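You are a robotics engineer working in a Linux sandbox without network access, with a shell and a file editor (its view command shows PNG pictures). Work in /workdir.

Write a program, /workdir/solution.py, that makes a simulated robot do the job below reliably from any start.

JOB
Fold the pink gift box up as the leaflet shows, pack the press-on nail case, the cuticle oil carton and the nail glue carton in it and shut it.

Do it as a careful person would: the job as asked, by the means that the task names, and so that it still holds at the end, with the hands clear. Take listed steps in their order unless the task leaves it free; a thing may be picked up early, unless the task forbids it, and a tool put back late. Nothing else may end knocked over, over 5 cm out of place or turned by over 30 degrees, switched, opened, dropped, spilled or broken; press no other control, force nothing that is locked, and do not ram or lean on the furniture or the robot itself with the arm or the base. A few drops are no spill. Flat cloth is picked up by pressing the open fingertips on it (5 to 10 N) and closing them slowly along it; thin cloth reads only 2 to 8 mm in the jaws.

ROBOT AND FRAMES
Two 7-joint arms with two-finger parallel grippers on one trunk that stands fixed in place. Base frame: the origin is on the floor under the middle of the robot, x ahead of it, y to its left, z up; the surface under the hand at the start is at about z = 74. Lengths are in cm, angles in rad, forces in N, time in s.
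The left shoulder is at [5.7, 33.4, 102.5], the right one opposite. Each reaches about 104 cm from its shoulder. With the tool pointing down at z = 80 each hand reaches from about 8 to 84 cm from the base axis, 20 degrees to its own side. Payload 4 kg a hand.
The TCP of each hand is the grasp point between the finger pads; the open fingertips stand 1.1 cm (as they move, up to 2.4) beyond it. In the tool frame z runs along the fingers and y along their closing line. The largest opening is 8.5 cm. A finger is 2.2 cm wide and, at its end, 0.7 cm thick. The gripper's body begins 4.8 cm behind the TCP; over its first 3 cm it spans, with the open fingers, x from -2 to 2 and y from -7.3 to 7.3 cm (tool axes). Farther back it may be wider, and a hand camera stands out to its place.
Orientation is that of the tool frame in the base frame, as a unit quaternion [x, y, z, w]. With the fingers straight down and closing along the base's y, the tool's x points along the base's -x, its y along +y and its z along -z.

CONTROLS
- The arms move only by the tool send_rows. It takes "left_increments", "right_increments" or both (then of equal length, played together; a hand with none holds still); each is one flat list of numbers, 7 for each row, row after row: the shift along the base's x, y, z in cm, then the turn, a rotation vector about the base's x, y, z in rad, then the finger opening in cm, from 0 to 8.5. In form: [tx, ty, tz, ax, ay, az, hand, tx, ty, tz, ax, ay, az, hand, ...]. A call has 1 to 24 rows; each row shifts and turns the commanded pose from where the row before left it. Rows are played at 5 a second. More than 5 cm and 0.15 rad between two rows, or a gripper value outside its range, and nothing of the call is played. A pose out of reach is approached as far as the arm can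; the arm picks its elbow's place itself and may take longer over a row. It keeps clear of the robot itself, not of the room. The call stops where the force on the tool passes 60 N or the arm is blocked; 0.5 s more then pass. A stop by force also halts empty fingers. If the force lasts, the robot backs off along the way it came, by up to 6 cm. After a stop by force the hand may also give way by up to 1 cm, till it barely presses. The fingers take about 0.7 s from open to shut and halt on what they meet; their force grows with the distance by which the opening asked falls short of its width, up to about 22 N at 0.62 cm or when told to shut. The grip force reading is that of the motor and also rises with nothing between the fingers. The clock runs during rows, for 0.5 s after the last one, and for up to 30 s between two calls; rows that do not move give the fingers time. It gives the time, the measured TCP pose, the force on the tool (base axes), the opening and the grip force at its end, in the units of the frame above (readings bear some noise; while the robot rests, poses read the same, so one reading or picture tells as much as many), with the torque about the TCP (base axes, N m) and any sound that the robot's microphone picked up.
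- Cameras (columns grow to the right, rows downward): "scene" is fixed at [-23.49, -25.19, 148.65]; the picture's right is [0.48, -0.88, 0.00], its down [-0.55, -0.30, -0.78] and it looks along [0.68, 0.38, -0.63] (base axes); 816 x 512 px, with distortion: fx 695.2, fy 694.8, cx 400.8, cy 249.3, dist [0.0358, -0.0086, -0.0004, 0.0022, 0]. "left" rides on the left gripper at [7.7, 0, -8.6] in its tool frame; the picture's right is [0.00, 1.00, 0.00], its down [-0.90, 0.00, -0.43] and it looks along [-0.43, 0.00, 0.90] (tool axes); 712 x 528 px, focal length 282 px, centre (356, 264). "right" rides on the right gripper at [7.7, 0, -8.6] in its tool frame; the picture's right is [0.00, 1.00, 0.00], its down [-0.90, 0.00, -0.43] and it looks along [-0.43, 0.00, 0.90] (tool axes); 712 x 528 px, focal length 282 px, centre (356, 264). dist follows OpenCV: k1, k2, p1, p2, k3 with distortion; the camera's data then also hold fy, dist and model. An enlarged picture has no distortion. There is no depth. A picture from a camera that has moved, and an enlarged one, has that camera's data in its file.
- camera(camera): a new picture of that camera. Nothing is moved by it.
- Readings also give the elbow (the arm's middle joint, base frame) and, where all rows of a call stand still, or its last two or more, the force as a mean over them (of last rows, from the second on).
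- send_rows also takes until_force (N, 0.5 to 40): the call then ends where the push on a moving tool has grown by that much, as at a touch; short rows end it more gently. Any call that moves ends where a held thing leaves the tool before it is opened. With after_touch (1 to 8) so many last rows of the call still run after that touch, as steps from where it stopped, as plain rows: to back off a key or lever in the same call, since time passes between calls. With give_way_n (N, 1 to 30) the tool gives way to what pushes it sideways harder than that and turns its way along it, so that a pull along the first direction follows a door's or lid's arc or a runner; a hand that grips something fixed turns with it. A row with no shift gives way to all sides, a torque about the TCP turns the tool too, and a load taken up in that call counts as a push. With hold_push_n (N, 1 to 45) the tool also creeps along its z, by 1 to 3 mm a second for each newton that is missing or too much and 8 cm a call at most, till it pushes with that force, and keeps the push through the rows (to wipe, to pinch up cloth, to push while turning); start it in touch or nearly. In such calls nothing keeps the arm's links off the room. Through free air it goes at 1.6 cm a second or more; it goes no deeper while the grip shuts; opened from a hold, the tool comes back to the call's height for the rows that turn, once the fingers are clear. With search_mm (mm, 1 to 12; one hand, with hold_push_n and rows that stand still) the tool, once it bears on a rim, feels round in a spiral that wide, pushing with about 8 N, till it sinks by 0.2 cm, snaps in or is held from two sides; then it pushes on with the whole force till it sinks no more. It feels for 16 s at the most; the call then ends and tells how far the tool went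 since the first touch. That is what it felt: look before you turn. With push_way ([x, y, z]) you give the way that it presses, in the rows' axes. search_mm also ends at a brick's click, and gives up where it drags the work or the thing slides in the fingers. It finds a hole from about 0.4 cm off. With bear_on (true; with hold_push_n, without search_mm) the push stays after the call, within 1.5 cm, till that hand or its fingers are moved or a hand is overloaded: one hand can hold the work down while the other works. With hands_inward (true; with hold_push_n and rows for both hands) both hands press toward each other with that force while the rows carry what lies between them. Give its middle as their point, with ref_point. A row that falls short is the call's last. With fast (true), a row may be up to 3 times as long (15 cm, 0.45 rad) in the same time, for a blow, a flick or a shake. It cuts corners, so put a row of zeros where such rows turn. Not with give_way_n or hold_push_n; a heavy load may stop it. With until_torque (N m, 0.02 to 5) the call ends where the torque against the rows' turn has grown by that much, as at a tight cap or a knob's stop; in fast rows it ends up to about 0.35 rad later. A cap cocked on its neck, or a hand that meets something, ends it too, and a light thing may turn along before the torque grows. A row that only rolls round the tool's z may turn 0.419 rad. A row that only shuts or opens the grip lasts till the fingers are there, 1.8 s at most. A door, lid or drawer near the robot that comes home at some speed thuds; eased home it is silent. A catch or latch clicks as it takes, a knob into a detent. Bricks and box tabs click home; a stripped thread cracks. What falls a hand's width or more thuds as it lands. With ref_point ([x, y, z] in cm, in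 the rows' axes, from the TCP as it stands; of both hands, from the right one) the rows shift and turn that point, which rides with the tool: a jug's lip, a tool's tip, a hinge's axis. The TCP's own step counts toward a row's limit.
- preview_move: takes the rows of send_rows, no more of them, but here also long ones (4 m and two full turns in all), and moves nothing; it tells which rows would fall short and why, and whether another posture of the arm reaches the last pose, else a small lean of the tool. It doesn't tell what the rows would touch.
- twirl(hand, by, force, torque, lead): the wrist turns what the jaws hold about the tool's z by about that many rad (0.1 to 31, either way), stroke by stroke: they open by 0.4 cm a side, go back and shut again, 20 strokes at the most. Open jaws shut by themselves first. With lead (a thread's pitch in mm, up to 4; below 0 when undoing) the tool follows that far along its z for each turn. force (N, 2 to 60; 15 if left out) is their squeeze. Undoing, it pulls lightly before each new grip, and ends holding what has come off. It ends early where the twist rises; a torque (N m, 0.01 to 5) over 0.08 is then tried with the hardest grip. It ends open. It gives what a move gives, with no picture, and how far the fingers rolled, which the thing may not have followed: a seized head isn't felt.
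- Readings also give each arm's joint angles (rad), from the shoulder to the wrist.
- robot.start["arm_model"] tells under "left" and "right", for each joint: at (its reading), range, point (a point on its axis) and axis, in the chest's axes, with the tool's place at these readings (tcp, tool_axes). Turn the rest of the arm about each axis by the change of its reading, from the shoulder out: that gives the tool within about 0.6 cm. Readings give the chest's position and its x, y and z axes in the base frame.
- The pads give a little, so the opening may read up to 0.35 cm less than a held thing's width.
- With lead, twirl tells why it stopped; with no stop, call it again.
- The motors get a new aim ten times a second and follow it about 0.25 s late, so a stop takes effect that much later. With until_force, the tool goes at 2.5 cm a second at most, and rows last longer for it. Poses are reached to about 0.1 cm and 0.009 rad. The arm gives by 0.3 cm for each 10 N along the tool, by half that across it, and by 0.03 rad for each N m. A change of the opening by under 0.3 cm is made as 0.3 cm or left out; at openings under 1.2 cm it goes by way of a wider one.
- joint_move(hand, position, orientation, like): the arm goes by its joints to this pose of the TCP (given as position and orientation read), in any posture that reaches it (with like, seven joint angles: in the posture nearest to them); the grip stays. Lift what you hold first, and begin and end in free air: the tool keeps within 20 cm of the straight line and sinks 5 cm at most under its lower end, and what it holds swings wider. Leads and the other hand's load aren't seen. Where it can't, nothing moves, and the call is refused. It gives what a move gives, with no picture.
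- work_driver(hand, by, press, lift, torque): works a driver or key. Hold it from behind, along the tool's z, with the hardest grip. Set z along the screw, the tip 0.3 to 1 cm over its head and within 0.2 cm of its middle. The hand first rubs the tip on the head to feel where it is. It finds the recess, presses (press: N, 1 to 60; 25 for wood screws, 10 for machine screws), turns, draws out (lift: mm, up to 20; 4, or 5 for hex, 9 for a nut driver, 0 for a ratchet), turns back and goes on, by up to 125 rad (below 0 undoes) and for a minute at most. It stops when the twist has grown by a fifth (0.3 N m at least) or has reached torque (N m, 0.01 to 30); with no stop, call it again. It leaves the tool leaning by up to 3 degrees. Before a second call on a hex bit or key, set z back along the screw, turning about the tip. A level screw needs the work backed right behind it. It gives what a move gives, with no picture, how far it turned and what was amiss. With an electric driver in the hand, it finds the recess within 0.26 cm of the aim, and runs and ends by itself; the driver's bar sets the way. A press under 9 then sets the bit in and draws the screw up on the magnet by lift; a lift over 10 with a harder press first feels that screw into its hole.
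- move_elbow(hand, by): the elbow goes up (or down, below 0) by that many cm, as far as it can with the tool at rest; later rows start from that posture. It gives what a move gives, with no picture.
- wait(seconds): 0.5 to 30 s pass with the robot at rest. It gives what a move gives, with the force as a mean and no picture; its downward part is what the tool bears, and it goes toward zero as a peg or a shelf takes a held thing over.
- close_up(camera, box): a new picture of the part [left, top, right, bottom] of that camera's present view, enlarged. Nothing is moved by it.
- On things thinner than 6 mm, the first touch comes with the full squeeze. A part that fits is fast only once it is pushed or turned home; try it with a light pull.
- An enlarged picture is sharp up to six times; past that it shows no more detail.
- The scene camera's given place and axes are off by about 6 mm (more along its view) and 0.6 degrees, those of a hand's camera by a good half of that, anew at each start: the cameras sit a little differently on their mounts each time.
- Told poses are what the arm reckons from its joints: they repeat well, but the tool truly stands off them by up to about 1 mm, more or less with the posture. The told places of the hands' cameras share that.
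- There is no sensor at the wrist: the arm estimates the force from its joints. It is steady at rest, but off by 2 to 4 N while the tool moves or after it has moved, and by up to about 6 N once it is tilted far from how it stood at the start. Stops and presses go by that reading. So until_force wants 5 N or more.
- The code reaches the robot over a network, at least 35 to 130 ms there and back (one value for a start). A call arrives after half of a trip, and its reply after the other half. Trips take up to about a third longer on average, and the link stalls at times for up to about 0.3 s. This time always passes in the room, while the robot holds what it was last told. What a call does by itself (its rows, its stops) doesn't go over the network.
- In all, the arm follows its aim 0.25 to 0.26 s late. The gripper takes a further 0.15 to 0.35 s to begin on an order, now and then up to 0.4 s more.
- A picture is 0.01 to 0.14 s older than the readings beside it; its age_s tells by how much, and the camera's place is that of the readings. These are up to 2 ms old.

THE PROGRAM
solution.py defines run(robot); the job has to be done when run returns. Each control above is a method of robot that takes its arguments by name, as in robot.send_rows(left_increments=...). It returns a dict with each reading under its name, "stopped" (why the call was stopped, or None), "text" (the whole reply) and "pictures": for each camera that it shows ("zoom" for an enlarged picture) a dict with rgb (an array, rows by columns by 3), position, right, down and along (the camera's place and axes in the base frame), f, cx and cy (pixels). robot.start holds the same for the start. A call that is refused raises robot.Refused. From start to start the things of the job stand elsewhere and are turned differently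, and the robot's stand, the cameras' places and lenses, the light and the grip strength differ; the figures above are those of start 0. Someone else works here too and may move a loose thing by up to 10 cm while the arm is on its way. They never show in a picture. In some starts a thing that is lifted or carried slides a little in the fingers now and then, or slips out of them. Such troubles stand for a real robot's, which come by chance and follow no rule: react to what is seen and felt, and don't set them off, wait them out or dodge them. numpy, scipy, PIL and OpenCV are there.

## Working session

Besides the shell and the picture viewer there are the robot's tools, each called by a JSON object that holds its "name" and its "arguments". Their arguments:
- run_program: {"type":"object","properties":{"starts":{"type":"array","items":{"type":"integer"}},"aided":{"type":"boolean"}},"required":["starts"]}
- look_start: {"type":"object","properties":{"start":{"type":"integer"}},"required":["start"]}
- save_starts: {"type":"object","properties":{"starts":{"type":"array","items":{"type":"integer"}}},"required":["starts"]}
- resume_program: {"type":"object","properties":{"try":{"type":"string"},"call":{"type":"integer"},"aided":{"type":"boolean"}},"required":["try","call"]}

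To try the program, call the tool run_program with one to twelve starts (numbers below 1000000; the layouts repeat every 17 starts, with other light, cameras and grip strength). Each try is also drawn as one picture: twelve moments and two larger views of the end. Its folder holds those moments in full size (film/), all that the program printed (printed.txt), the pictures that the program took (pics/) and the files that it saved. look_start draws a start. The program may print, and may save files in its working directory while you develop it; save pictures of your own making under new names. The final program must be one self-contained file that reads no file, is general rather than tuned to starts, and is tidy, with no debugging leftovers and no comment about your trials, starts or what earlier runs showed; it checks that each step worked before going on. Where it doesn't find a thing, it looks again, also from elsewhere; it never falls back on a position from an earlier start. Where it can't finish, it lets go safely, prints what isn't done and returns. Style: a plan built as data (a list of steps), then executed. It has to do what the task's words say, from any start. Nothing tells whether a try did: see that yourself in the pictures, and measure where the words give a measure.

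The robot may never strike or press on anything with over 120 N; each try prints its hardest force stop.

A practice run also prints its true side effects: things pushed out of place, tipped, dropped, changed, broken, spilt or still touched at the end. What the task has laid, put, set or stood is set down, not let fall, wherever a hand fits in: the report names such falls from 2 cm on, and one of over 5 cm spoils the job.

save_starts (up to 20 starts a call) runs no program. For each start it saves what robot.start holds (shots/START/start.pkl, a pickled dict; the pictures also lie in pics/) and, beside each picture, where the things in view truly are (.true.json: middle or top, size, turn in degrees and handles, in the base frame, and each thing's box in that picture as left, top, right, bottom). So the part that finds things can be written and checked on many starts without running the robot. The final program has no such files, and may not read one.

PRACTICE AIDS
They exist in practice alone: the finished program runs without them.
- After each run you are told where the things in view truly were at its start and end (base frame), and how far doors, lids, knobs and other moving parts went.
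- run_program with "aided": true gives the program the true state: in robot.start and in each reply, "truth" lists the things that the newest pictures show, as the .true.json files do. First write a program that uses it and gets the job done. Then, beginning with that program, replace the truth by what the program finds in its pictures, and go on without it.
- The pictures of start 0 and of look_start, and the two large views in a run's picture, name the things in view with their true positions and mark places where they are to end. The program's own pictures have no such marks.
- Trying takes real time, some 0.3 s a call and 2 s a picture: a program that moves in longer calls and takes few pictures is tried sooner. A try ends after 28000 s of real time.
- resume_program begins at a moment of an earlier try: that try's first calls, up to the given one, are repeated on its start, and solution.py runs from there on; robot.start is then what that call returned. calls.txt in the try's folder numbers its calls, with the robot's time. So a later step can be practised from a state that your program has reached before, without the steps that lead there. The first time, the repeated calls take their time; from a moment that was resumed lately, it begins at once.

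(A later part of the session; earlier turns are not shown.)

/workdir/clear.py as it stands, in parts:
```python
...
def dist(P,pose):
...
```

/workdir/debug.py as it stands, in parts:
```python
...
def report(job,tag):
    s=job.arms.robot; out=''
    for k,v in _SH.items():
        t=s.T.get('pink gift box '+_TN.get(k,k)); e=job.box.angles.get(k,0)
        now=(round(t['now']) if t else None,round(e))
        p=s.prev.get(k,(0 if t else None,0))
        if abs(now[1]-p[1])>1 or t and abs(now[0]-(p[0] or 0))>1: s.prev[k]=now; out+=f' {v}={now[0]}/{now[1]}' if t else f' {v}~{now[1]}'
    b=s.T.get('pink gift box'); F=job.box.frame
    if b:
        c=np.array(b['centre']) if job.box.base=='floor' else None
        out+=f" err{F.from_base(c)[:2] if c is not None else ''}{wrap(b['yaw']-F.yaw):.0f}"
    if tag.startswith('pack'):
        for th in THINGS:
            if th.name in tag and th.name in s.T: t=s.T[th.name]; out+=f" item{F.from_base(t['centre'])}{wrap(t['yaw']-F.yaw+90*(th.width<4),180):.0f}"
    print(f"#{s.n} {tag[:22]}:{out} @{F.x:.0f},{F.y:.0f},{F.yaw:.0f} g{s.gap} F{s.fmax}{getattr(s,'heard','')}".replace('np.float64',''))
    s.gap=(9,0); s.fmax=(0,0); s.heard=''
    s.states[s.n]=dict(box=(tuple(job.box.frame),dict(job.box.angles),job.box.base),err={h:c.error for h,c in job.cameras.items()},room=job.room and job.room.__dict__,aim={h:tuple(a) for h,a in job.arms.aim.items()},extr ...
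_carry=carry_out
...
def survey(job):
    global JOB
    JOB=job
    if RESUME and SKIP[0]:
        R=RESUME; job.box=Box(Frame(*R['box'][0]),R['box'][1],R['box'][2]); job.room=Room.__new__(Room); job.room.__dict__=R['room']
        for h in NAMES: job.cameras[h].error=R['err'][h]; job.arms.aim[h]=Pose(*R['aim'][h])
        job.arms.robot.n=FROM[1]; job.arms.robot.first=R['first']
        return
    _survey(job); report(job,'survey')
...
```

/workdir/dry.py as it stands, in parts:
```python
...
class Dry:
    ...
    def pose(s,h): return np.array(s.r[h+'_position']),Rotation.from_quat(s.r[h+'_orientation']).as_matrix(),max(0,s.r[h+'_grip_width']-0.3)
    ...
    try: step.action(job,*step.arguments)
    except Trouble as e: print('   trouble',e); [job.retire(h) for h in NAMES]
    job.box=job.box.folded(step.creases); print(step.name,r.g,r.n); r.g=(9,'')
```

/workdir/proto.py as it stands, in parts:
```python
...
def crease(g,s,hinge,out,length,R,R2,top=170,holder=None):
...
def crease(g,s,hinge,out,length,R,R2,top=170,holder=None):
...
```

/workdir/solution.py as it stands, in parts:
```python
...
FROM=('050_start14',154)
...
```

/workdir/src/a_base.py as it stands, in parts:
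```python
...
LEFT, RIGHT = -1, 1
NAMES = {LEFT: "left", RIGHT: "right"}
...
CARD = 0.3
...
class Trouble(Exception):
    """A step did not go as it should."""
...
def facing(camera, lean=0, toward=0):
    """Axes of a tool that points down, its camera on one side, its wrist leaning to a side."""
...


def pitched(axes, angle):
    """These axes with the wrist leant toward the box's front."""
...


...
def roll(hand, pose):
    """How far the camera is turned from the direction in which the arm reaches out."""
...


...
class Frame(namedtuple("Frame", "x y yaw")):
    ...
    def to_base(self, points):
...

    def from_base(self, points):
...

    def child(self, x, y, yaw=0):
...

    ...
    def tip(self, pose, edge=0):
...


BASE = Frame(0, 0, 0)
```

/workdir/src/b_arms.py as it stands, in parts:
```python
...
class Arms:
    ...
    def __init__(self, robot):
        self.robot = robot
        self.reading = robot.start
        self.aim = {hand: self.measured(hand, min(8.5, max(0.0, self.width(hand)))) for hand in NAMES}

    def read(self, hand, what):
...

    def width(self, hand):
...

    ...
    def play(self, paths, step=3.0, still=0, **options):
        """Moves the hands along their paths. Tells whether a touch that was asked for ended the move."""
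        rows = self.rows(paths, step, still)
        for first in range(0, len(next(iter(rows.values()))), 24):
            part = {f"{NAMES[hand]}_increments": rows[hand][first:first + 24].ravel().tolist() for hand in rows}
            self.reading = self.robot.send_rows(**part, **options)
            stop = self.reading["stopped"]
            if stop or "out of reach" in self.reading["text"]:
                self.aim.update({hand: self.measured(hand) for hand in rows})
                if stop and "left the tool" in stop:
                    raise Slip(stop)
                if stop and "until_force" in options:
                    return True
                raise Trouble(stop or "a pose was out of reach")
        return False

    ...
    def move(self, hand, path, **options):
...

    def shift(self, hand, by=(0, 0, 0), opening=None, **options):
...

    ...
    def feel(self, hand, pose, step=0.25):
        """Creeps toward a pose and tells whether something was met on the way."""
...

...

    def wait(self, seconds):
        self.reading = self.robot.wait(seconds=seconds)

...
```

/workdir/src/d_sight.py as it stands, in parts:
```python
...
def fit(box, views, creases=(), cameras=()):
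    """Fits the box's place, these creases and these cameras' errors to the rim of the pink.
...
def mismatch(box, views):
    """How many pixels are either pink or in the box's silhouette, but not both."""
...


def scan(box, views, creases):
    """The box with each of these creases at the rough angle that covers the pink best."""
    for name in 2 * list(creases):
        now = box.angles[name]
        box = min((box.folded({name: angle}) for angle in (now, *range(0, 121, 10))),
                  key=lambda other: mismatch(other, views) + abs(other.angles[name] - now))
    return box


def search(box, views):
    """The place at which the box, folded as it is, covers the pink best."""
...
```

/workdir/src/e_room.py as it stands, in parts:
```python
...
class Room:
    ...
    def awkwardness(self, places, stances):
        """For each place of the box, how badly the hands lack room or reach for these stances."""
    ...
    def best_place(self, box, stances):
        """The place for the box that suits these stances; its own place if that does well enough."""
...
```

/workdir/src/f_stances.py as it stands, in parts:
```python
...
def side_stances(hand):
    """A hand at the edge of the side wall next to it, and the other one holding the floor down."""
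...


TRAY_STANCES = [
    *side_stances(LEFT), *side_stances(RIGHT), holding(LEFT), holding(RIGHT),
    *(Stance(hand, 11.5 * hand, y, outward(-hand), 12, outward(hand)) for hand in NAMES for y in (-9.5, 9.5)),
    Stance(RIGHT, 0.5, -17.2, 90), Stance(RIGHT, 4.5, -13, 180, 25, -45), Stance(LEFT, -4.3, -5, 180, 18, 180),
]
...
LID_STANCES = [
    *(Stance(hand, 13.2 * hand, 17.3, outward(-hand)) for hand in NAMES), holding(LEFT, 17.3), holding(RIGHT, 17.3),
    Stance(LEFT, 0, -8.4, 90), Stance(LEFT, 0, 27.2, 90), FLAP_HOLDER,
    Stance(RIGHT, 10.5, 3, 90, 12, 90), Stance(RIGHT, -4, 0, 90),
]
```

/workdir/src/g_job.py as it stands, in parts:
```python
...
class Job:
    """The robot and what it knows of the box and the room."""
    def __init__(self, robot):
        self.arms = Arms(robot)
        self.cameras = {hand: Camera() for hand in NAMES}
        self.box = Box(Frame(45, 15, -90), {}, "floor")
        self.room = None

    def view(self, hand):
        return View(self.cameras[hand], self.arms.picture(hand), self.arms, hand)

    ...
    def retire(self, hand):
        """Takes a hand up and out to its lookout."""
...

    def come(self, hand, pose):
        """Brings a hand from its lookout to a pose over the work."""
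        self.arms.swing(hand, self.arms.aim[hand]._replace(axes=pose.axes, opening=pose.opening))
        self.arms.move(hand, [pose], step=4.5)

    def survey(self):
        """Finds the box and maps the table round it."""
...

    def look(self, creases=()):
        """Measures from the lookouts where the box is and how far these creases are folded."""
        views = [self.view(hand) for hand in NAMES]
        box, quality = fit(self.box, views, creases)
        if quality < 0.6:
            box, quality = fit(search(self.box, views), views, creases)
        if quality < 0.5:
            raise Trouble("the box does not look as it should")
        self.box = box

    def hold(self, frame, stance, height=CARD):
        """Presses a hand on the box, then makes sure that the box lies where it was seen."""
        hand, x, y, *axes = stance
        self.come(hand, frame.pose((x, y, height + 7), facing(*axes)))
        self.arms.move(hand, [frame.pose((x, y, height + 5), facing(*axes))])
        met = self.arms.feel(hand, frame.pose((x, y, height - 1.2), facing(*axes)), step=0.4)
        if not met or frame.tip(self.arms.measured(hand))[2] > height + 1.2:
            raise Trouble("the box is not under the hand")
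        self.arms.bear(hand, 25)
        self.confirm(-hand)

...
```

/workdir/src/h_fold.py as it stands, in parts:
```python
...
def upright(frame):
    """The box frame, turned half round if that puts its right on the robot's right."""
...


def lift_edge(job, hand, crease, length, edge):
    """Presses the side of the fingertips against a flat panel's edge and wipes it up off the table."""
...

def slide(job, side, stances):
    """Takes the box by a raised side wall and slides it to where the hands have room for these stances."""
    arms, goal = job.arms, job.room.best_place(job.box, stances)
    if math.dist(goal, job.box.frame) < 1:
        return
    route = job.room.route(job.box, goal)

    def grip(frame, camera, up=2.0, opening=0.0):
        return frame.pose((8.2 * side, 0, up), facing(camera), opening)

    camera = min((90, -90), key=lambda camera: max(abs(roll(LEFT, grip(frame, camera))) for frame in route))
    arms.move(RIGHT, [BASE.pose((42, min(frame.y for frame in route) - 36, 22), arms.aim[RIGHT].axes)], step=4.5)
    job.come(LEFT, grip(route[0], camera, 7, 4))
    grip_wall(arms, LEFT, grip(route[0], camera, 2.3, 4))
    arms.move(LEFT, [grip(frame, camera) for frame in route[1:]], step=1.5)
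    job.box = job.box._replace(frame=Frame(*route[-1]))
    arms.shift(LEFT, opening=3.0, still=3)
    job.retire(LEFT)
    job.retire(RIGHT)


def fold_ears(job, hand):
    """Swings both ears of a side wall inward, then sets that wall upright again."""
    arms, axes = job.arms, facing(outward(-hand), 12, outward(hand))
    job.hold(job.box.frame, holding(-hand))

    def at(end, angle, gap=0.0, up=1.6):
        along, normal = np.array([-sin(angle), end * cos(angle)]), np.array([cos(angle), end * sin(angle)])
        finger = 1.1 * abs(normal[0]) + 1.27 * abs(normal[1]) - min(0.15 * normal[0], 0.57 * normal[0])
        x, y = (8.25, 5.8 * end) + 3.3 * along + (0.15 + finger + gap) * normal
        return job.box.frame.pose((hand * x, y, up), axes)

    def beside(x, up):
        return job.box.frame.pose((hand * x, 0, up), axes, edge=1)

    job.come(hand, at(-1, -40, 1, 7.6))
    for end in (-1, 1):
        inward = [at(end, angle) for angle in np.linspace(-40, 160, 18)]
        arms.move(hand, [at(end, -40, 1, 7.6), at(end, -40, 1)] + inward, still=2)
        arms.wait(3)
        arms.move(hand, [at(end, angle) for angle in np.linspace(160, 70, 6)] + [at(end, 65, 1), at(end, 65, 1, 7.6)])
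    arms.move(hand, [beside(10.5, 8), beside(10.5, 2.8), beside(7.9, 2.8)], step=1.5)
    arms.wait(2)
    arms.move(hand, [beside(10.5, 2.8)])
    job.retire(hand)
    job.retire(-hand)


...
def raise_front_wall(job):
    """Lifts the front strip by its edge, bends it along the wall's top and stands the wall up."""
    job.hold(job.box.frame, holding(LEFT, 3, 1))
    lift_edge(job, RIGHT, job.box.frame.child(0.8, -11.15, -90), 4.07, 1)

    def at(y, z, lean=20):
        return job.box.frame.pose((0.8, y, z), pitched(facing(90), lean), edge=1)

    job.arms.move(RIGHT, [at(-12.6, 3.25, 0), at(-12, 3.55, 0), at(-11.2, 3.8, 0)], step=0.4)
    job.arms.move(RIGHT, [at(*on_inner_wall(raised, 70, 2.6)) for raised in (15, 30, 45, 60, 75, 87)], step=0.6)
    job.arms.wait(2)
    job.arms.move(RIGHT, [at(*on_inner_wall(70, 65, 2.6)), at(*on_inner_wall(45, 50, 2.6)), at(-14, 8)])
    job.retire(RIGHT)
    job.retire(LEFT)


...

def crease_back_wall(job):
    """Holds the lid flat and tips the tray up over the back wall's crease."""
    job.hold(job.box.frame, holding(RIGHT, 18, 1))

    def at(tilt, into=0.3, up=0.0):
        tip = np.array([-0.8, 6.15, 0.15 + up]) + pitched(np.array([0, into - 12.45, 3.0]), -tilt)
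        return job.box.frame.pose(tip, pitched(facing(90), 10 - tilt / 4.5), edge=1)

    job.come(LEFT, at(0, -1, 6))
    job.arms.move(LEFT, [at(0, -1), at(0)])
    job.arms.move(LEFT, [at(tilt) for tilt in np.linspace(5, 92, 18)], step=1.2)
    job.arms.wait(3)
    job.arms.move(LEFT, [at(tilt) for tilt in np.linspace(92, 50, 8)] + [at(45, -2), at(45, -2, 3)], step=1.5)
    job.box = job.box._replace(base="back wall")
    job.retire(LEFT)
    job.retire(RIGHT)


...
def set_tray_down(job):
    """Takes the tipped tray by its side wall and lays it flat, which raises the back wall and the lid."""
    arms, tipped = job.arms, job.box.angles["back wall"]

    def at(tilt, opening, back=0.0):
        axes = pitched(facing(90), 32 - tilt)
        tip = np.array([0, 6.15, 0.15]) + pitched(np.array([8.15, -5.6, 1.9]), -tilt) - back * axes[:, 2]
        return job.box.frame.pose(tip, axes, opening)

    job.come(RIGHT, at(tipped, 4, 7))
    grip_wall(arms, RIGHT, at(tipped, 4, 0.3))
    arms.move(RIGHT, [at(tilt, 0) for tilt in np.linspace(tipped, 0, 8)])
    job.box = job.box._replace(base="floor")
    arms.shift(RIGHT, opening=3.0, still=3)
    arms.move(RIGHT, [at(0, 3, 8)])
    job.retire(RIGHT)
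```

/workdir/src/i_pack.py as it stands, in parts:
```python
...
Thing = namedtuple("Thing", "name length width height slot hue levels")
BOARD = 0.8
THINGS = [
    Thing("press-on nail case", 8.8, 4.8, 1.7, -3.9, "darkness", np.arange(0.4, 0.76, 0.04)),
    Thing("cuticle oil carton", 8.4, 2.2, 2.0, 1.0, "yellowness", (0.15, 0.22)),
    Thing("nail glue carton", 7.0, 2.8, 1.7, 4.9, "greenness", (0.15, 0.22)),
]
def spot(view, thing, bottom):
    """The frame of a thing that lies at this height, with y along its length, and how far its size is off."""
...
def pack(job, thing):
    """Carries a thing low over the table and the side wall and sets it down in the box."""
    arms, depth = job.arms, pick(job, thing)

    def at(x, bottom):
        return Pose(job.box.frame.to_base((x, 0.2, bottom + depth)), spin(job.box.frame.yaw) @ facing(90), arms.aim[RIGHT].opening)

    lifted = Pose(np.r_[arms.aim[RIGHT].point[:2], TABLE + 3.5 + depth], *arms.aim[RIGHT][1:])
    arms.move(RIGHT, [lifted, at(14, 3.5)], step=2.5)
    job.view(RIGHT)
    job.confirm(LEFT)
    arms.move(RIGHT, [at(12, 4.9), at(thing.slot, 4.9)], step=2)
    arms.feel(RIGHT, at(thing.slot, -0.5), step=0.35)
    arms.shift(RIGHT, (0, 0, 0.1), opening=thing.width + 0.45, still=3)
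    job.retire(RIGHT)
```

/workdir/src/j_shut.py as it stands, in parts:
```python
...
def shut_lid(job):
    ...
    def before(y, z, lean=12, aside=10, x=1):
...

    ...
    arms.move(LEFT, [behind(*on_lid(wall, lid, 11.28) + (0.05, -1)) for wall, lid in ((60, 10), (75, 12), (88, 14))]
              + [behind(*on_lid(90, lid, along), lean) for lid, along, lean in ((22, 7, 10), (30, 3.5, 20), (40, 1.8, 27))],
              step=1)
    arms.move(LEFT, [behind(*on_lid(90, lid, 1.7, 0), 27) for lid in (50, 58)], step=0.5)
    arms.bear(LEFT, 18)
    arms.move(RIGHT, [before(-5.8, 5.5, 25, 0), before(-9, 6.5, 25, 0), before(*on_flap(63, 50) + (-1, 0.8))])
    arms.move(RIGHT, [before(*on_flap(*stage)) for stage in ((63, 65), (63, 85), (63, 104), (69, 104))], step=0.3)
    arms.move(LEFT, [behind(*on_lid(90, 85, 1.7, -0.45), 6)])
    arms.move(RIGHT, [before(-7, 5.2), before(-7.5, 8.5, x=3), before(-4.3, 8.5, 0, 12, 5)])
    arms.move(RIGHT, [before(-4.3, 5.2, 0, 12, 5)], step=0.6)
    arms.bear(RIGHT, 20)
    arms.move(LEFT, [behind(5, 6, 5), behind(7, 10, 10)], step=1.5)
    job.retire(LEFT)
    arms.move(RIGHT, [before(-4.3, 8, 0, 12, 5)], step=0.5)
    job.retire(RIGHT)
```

```bash
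cd /workdir; python - <<'E'
import re
s=open('src/d_sight.py').read()
s=s.replace("(now, *range(0, 121, 10))","(now, *range(-30, 121, 10))")
open('src/d_sight.py','w').write(s)

s=open('src/b_arms.py').read()
s=s.replace('''        self.reading = robot.start
''','''        self.reading = robot.start
        self.clicks = 0
''')
s=s.replace('''            stop = self.reading["stopped"]
            if stop or''','''            self.clicks += self.reading["text"].count("click")
            stop = self.reading["stopped"]
            if stop or''')
s=s.replace('''    def wait(self, seconds):''','''    def let_go(self, hand):
        """Sets down and releases whatever the fingers hold."""
        if self.width(hand) > self.aim[hand].opening + 0.1:
            aim = self.aim[hand]
            with suppress(Slip):
                self.feel(hand, aim._replace(point=aim.point - (0, 0, BASE.tip(aim)[2])), step=0.35)
            self.shift(hand, opening=min(8.5, self.width(hand) + 1), still=3)

    def wait(self, seconds):''')
open('src/b_arms.py','w').write(s)

s=open('src/g_job.py').read()
s=s.replace('''        self.room = None
''','''        self.room = None
        self.holder = RIGHT
        self.views = []
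''')
s=s.replace('''    def come(self, hand, pose):''','''    def withdraw(self):
        """Takes both hands to their lookouts, last the one that holds the box down."""
        for hand in -self.holder, self.holder:
            aim, lookout = self.arms.aim[hand], self.lookout(hand)
            if math.dist(aim.point, lookout.point) > 3 or abs(roll(hand, aim) - roll(hand, lookout)) > 10:
                self.arms.let_go(hand)
                self.retire(hand)

    def come(self, hand, pose):''')
a=s.index("    def look(self"); b=s.index("    def hold(self")
s=s[:a]+'''    def look(self, hoped, creases):
        """Tells from the lookouts whether the box is as hoped or as before, and measures it and these creases."""
        self.views = [self.view(hand) for hand in NAMES]
        guesses = [hoped] if hoped == self.box else [hoped, self.box]
        for place in (lambda box: box, lambda box: search(box, self.views)):
            box = min((fit(place(guess), self.views)[0] for guess in guesses), key=lambda box: mismatch(box, self.views))
            box, quality = fit(scan(box, self.views, creases), self.views, creases)
            if quality > 0.55:
                self.box = box
                return
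        raise Trouble("the box does not look as it should")

'''+s[b:]
s=s.replace('''        hand, x, y, *axes = stance
''','''        hand, x, y, *axes = stance
        self.holder = hand
''')
open('src/g_job.py','w').write(s)

s=open('src/h_fold.py').read()
s=re.sub(r"(    job\.retire\(-?\w+\)\n)+","",s)
s=s.replace('''    job.box = job.box._replace(base="back wall")
''','').replace('''    job.box = job.box._replace(base="floor")
''','')
s=s.replace('''    arms, goal = job.arms, job.room.best_place(job.box, stances)
    if math.dist(goal, job.box.frame) < 1:
        return
    route = job.room.route(job.box, goal)
''','''    if has_room(job, side, stances):
        return
    arms, route = job.arms, job.room.route(job.box, job.room.best_place(job.box, stances))
    job.holder = RIGHT
''')
s=s.replace('''def slide(job, side, stances):''','''def has_room(job, side, stances):
    return math.dist(job.room.best_place(job.box, stances), job.box.frame) < 2.5


def slide(job, side, stances):''')
s=s.replace('''    job.come(hand, at(-1, -40, 1, 7.6))
    for end in (-1, 1):
        inward = [at(end, angle) for angle in np.linspace(-40, 160, 18)]
        arms.move(hand, [at(end, -40, 1, 7.6), at(end, -40, 1)] + inward, still=2)
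''','''    job.come(hand, at(-1, -40, 1, 7.6))
    for end, name in (-1, "front"), (1, "back"):
        start = min(-40, job.box.angles[f"{NAMES[hand]} {name} ear"] - 8)
        inward = [at(end, angle) for angle in np.linspace(start, 160, 18)]
        arms.move(hand, [at(end, start, 1, 7.6), at(end, start, 1)] + inward, still=2)
''')
s=s.replace('''    lift_edge(job, RIGHT, job.box.frame.child(0.8, -11.15, -90), 4.07, 1)

    def at(y, z, lean=20):
        return job.box.frame.pose((0.8, y, z), pitched(facing(90), lean), edge=1)

''','''
    def at(y, z, lean=20):
        return job.box.frame.pose((0.8, y, z), pitched(facing(90), lean), edge=1)

    if job.box.angles.get("front wall", 0) < 12:
        lift_edge(job, RIGHT, job.box.frame.child(0.8, -11.15, -90), 4.07, 1)
    else:
        job.come(RIGHT, at(-16.5, 9, 0))
        job.arms.move(RIGHT, [at(-16.5, 1, 0), at(-13.3, 1.5, 0)])
''')
s=s.replace('''    job.come(LEFT, at(0, -1, 6))
    job.arms.move(LEFT, [at(0, -1), at(0)])
    job.arms.move(LEFT, [at(tilt) for tilt in np.linspace(5, 92, 18)], step=1.2)
''','''    start = job.box.angles.get("back wall", 0) * (job.box.base == "back wall")
    job.come(LEFT, at(start, -1, 6))
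    job.arms.move(LEFT, [at(start, -1), at(start)])
    job.arms.move(LEFT, [at(tilt) for tilt in np.linspace(start + 5, 92, 18)], step=1.2)
''')
open('src/h_fold.py','w').write(s)

s=open('src/i_pack.py').read()
s=s.replace("    job.retire(RIGHT)\n",'''

def is_packed(job, thing):
    frame, misfit = min((spot(view, thing, CARD) for view in job.views), key=lambda found: found[1])
    if misfit > 1.5:
        return False
    corners = job.box.frame.from_base(frame.to_base(
        [(x * thing.width / 2, y * thing.length / 2, 0) for x in (-1, 1) for y in (-1, 1)]))
    return np.all(np.abs(corners[:, :2] - (thing.slot, SLOT_Y)) < (thing.width / 2 + 1, 5.3))
''')
s=s.replace("(x, 0.2, bottom + depth)","(x, SLOT_Y, bottom + depth)").replace("BOARD = 0.8\n","BOARD = 0.8\nSLOT_Y = 0.45\n")
open('src/i_pack.py','w').write(s)

s=open('src/j_shut.py').read()
s=s.replace("before(-4.3,","before(-3.0,")
s=s.replace('''    job.retire(RIGHT)
''','''

def is_shut(job):
    """Looks at the box from the side to see whether the lid lies level with the walls."""
    job.arms.move(RIGHT, [job.box.frame.pose((19, 0, 11), facing(180, 38, 0))])
    views = [job.view(RIGHT)]
    job.retire(RIGHT)
    gaps = np.arange(0, 30, 2)
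    costs = [mismatch(job.box.folded({"back wall": 88, "lid": 92 - gap}), views) for gap in gaps]
    return gaps[np.argmin(costs)] < 6
''')
open('src/j_shut.py','w').write(s)
E
cat > src/k_plan.py <<'E'
# ---------------------------------------------------------------- the plan

Crease = namedtuple("Crease", "least usual")
Step = namedtuple("Step", "name action arguments creases base check", defaults=((), {}, "floor", None))
ATTEMPTS = 4


def plan(job):
    """The steps of the leaflet, beginning with the side wall that has more room."""
    frame = upright(job.box.frame)
    hand = min(NAMES, key=lambda hand: job.room.awkwardness(frame, side_stances(hand))[0])
    first = hand if frame is job.box.frame else -hand

    def side(side, ears):
        return {f"{NAMES[side]} side": Crease(82, 88), f"{NAMES[side]} front ear": ears, f"{NAMES[side]} back ear": ears}

    return [
        Step(f"raising the {NAMES[first]} side", fold_side, (first,), side(first, Crease(-90, -30))),
        Step("making room for the tray", slide, (first, TRAY_STANCES), check=has_room),
        Step(f"raising the {NAMES[-first]} side", fold_side, (-first,), side(-first, Crease(-90, -30))),
        Step("folding in the left ears", fold_ears, (LEFT,), side(LEFT, Crease(65, 85))),
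        Step("folding in the right ears", fold_ears, (RIGHT,), side(RIGHT, Crease(65, 85))),
        Step("raising the front wall", raise_front_wall, (), {"front wall": Crease(28, 42), "wall top": Crease(8, 32)}),
        Step("locking the front wall", lock_front_wall, (),
             {"front wall": Crease(83, 89), "wall top": Crease(0, 93), "inner wall": Crease(0, 87)}, check=tabs_are_home),
        Step("making room for the lid", slide, (RIGHT, LID_STANCES), check=has_room),
        Step("creasing the back wall", crease_back_wall, (), {"back wall": Crease(34, 44)}, "back wall"),
        Step("folding the left wing", fold_wing, (LEFT,), {"left wing": Crease(86, 93)}, "back wall"),
        Step("folding the flap", fold_flap, (), {"flap": Crease(44, 55)}, "back wall"),
        Step("folding the right wing", fold_wing, (RIGHT,), {"right wing": Crease(86, 93)}, "back wall"),
        Step("setting the tray down", set_tray_down, (), {"back wall": Crease(25, 44)}),
        *(Step(f"packing the {thing.name}", pack, (thing,), check=is_packed) for thing in THINGS),
        Step("shutting the lid", shut_lid, (),
             {"back wall": Crease(78, 88), "lid": Crease(75, 92), "flap": Crease(0, 88)}, check=is_shut),
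    ]


def worked(job, step):
    """Looks at the box and tells whether the step is done."""
    usual = {name: crease.usual for name, crease in step.creases.items()}
    job.look(job.box.folded(usual)._replace(base=step.base), list(usual))
    folded = all(job.box.angles[name] >= crease.least for name, crease in step.creases.items())
    return folded and job.box.base == step.base and (not step.check or step.check(job, *step.arguments))


def carry_out(job, step):
    for _ in range(ATTEMPTS):
        try:
            step.action(job, *step.arguments)
        except Trouble as trouble:
            print(f"{step.name}: {trouble}")
        job.withdraw()
        if worked(job, step):
            return
        print(f"{step.name}: not done yet")
    raise Trouble(f"{step.name} did not work")


def run(robot):
    job = Job(robot)
    job.survey()
    for step in plan(job):
        carry_out(job, step)
E
python - <<'E'
s=open('/workdir/src/h_fold.py').read()
s=s.replace('''def crease_back_wall(job):''','''def tabs_are_home(job):
    return job.arms.clicks >= 2


def crease_back_wall(job):''')
open('/workdir/src/h_fold.py','w').write(s)
s=open('/workdir/src/g_job.py').read()
s=s.replace('''        guesses = [hoped] if hoped == self.box else [hoped, self.box]
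''','''        before = self.box.folded({name: self.box.angles.get(name, 0) for name in creases})
        guesses = [hoped] if hoped == before else [hoped, before]
''')
open('/workdir/src/g_job.py','w').write(s)
s=open('/workdir/debug.py').read()
s=s.replace("job.arms.robot.n=FROM[1];","job.arms.clicks=R.get('clicks',2); job.arms.robot.n=FROM[1];").replace("next=tag,","next=tag,clicks=job.arms.clicks,")
open('/workdir/debug.py','w').write(s)
s=open('/workdir/dry.py').read()
s=s.replace("; [job.retire(h) for h in NAMES]","").replace("    job.box=job.box.folded(step.creases);","    job.withdraw(); job.box=job.box.folded({k:v.usual for k,v in step.creases.items()})._replace(base=step.base);")
open('/workdir/dry.py','w').write(s)
E
python dry.py | cut -c1-90; sh mk.sh
```

```text
raising the left side (0.4, 'arms.move(hand, [at(reach - 0.45, table)] + arc)', 'L[ 9.8  0
making room for the tray (9, '') 42
raising the right side (0.4, 'arms.move(hand, [at(reach - 0.45, table)] + arc)', 'L[ 0.   
folding in the left ears (1.3, 'arms.move(hand, [at(end, start, 1, 7.6), at(end, s', 'L[ 9
folding in the right ears (1.3, 'arms.move(hand, [at(end, start, 1, 7.6), at(end, s', 'L[ 
raising the front wall (1.8, 'job.arms.move(RIGHT, [at(*on_inner_wall(raised, 70', 'L[-1.9
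locking the front wall (2.4, 'self.arms.let_go(hand)', 'L[-5.4 -0.6 -8.3] R[11.3 -0.6 -6.3
making room for the lid (9, '') 166
creasing the back wall (2.9, 'job.arms.move(LEFT, [at(tilt) for tilt in np.linsp', 'L[ 1.9
folding the left wing (1.7, 'arms.move(hand, [at(reach - 0.45, table)] + arc)', 'L[ 9.8 -1
folding the flap (1.4, 'arms.move(hand, [at(reach - 0.45, table)] + arc)', 'L[-5.4  1.7 -8
folding the right wing (1.7, 'arms.move(hand, [at(reach - 0.45, table)] + arc)', 'L[-5.4 -
setting the tray down (9, '') 264
packing the press-on nail case (3.7, 'arms.feel(RIGHT, at(thing.slot, -0.5), step=0.35)', 
packing the cuticle oil carton (5.3, 'arms.feel(RIGHT, at(thing.slot, -0.5), step=0.35)', 
packing the nail glue carton (9, '') 309
   trouble the box is not under the hand
shutting the lid (9, '') 317
```

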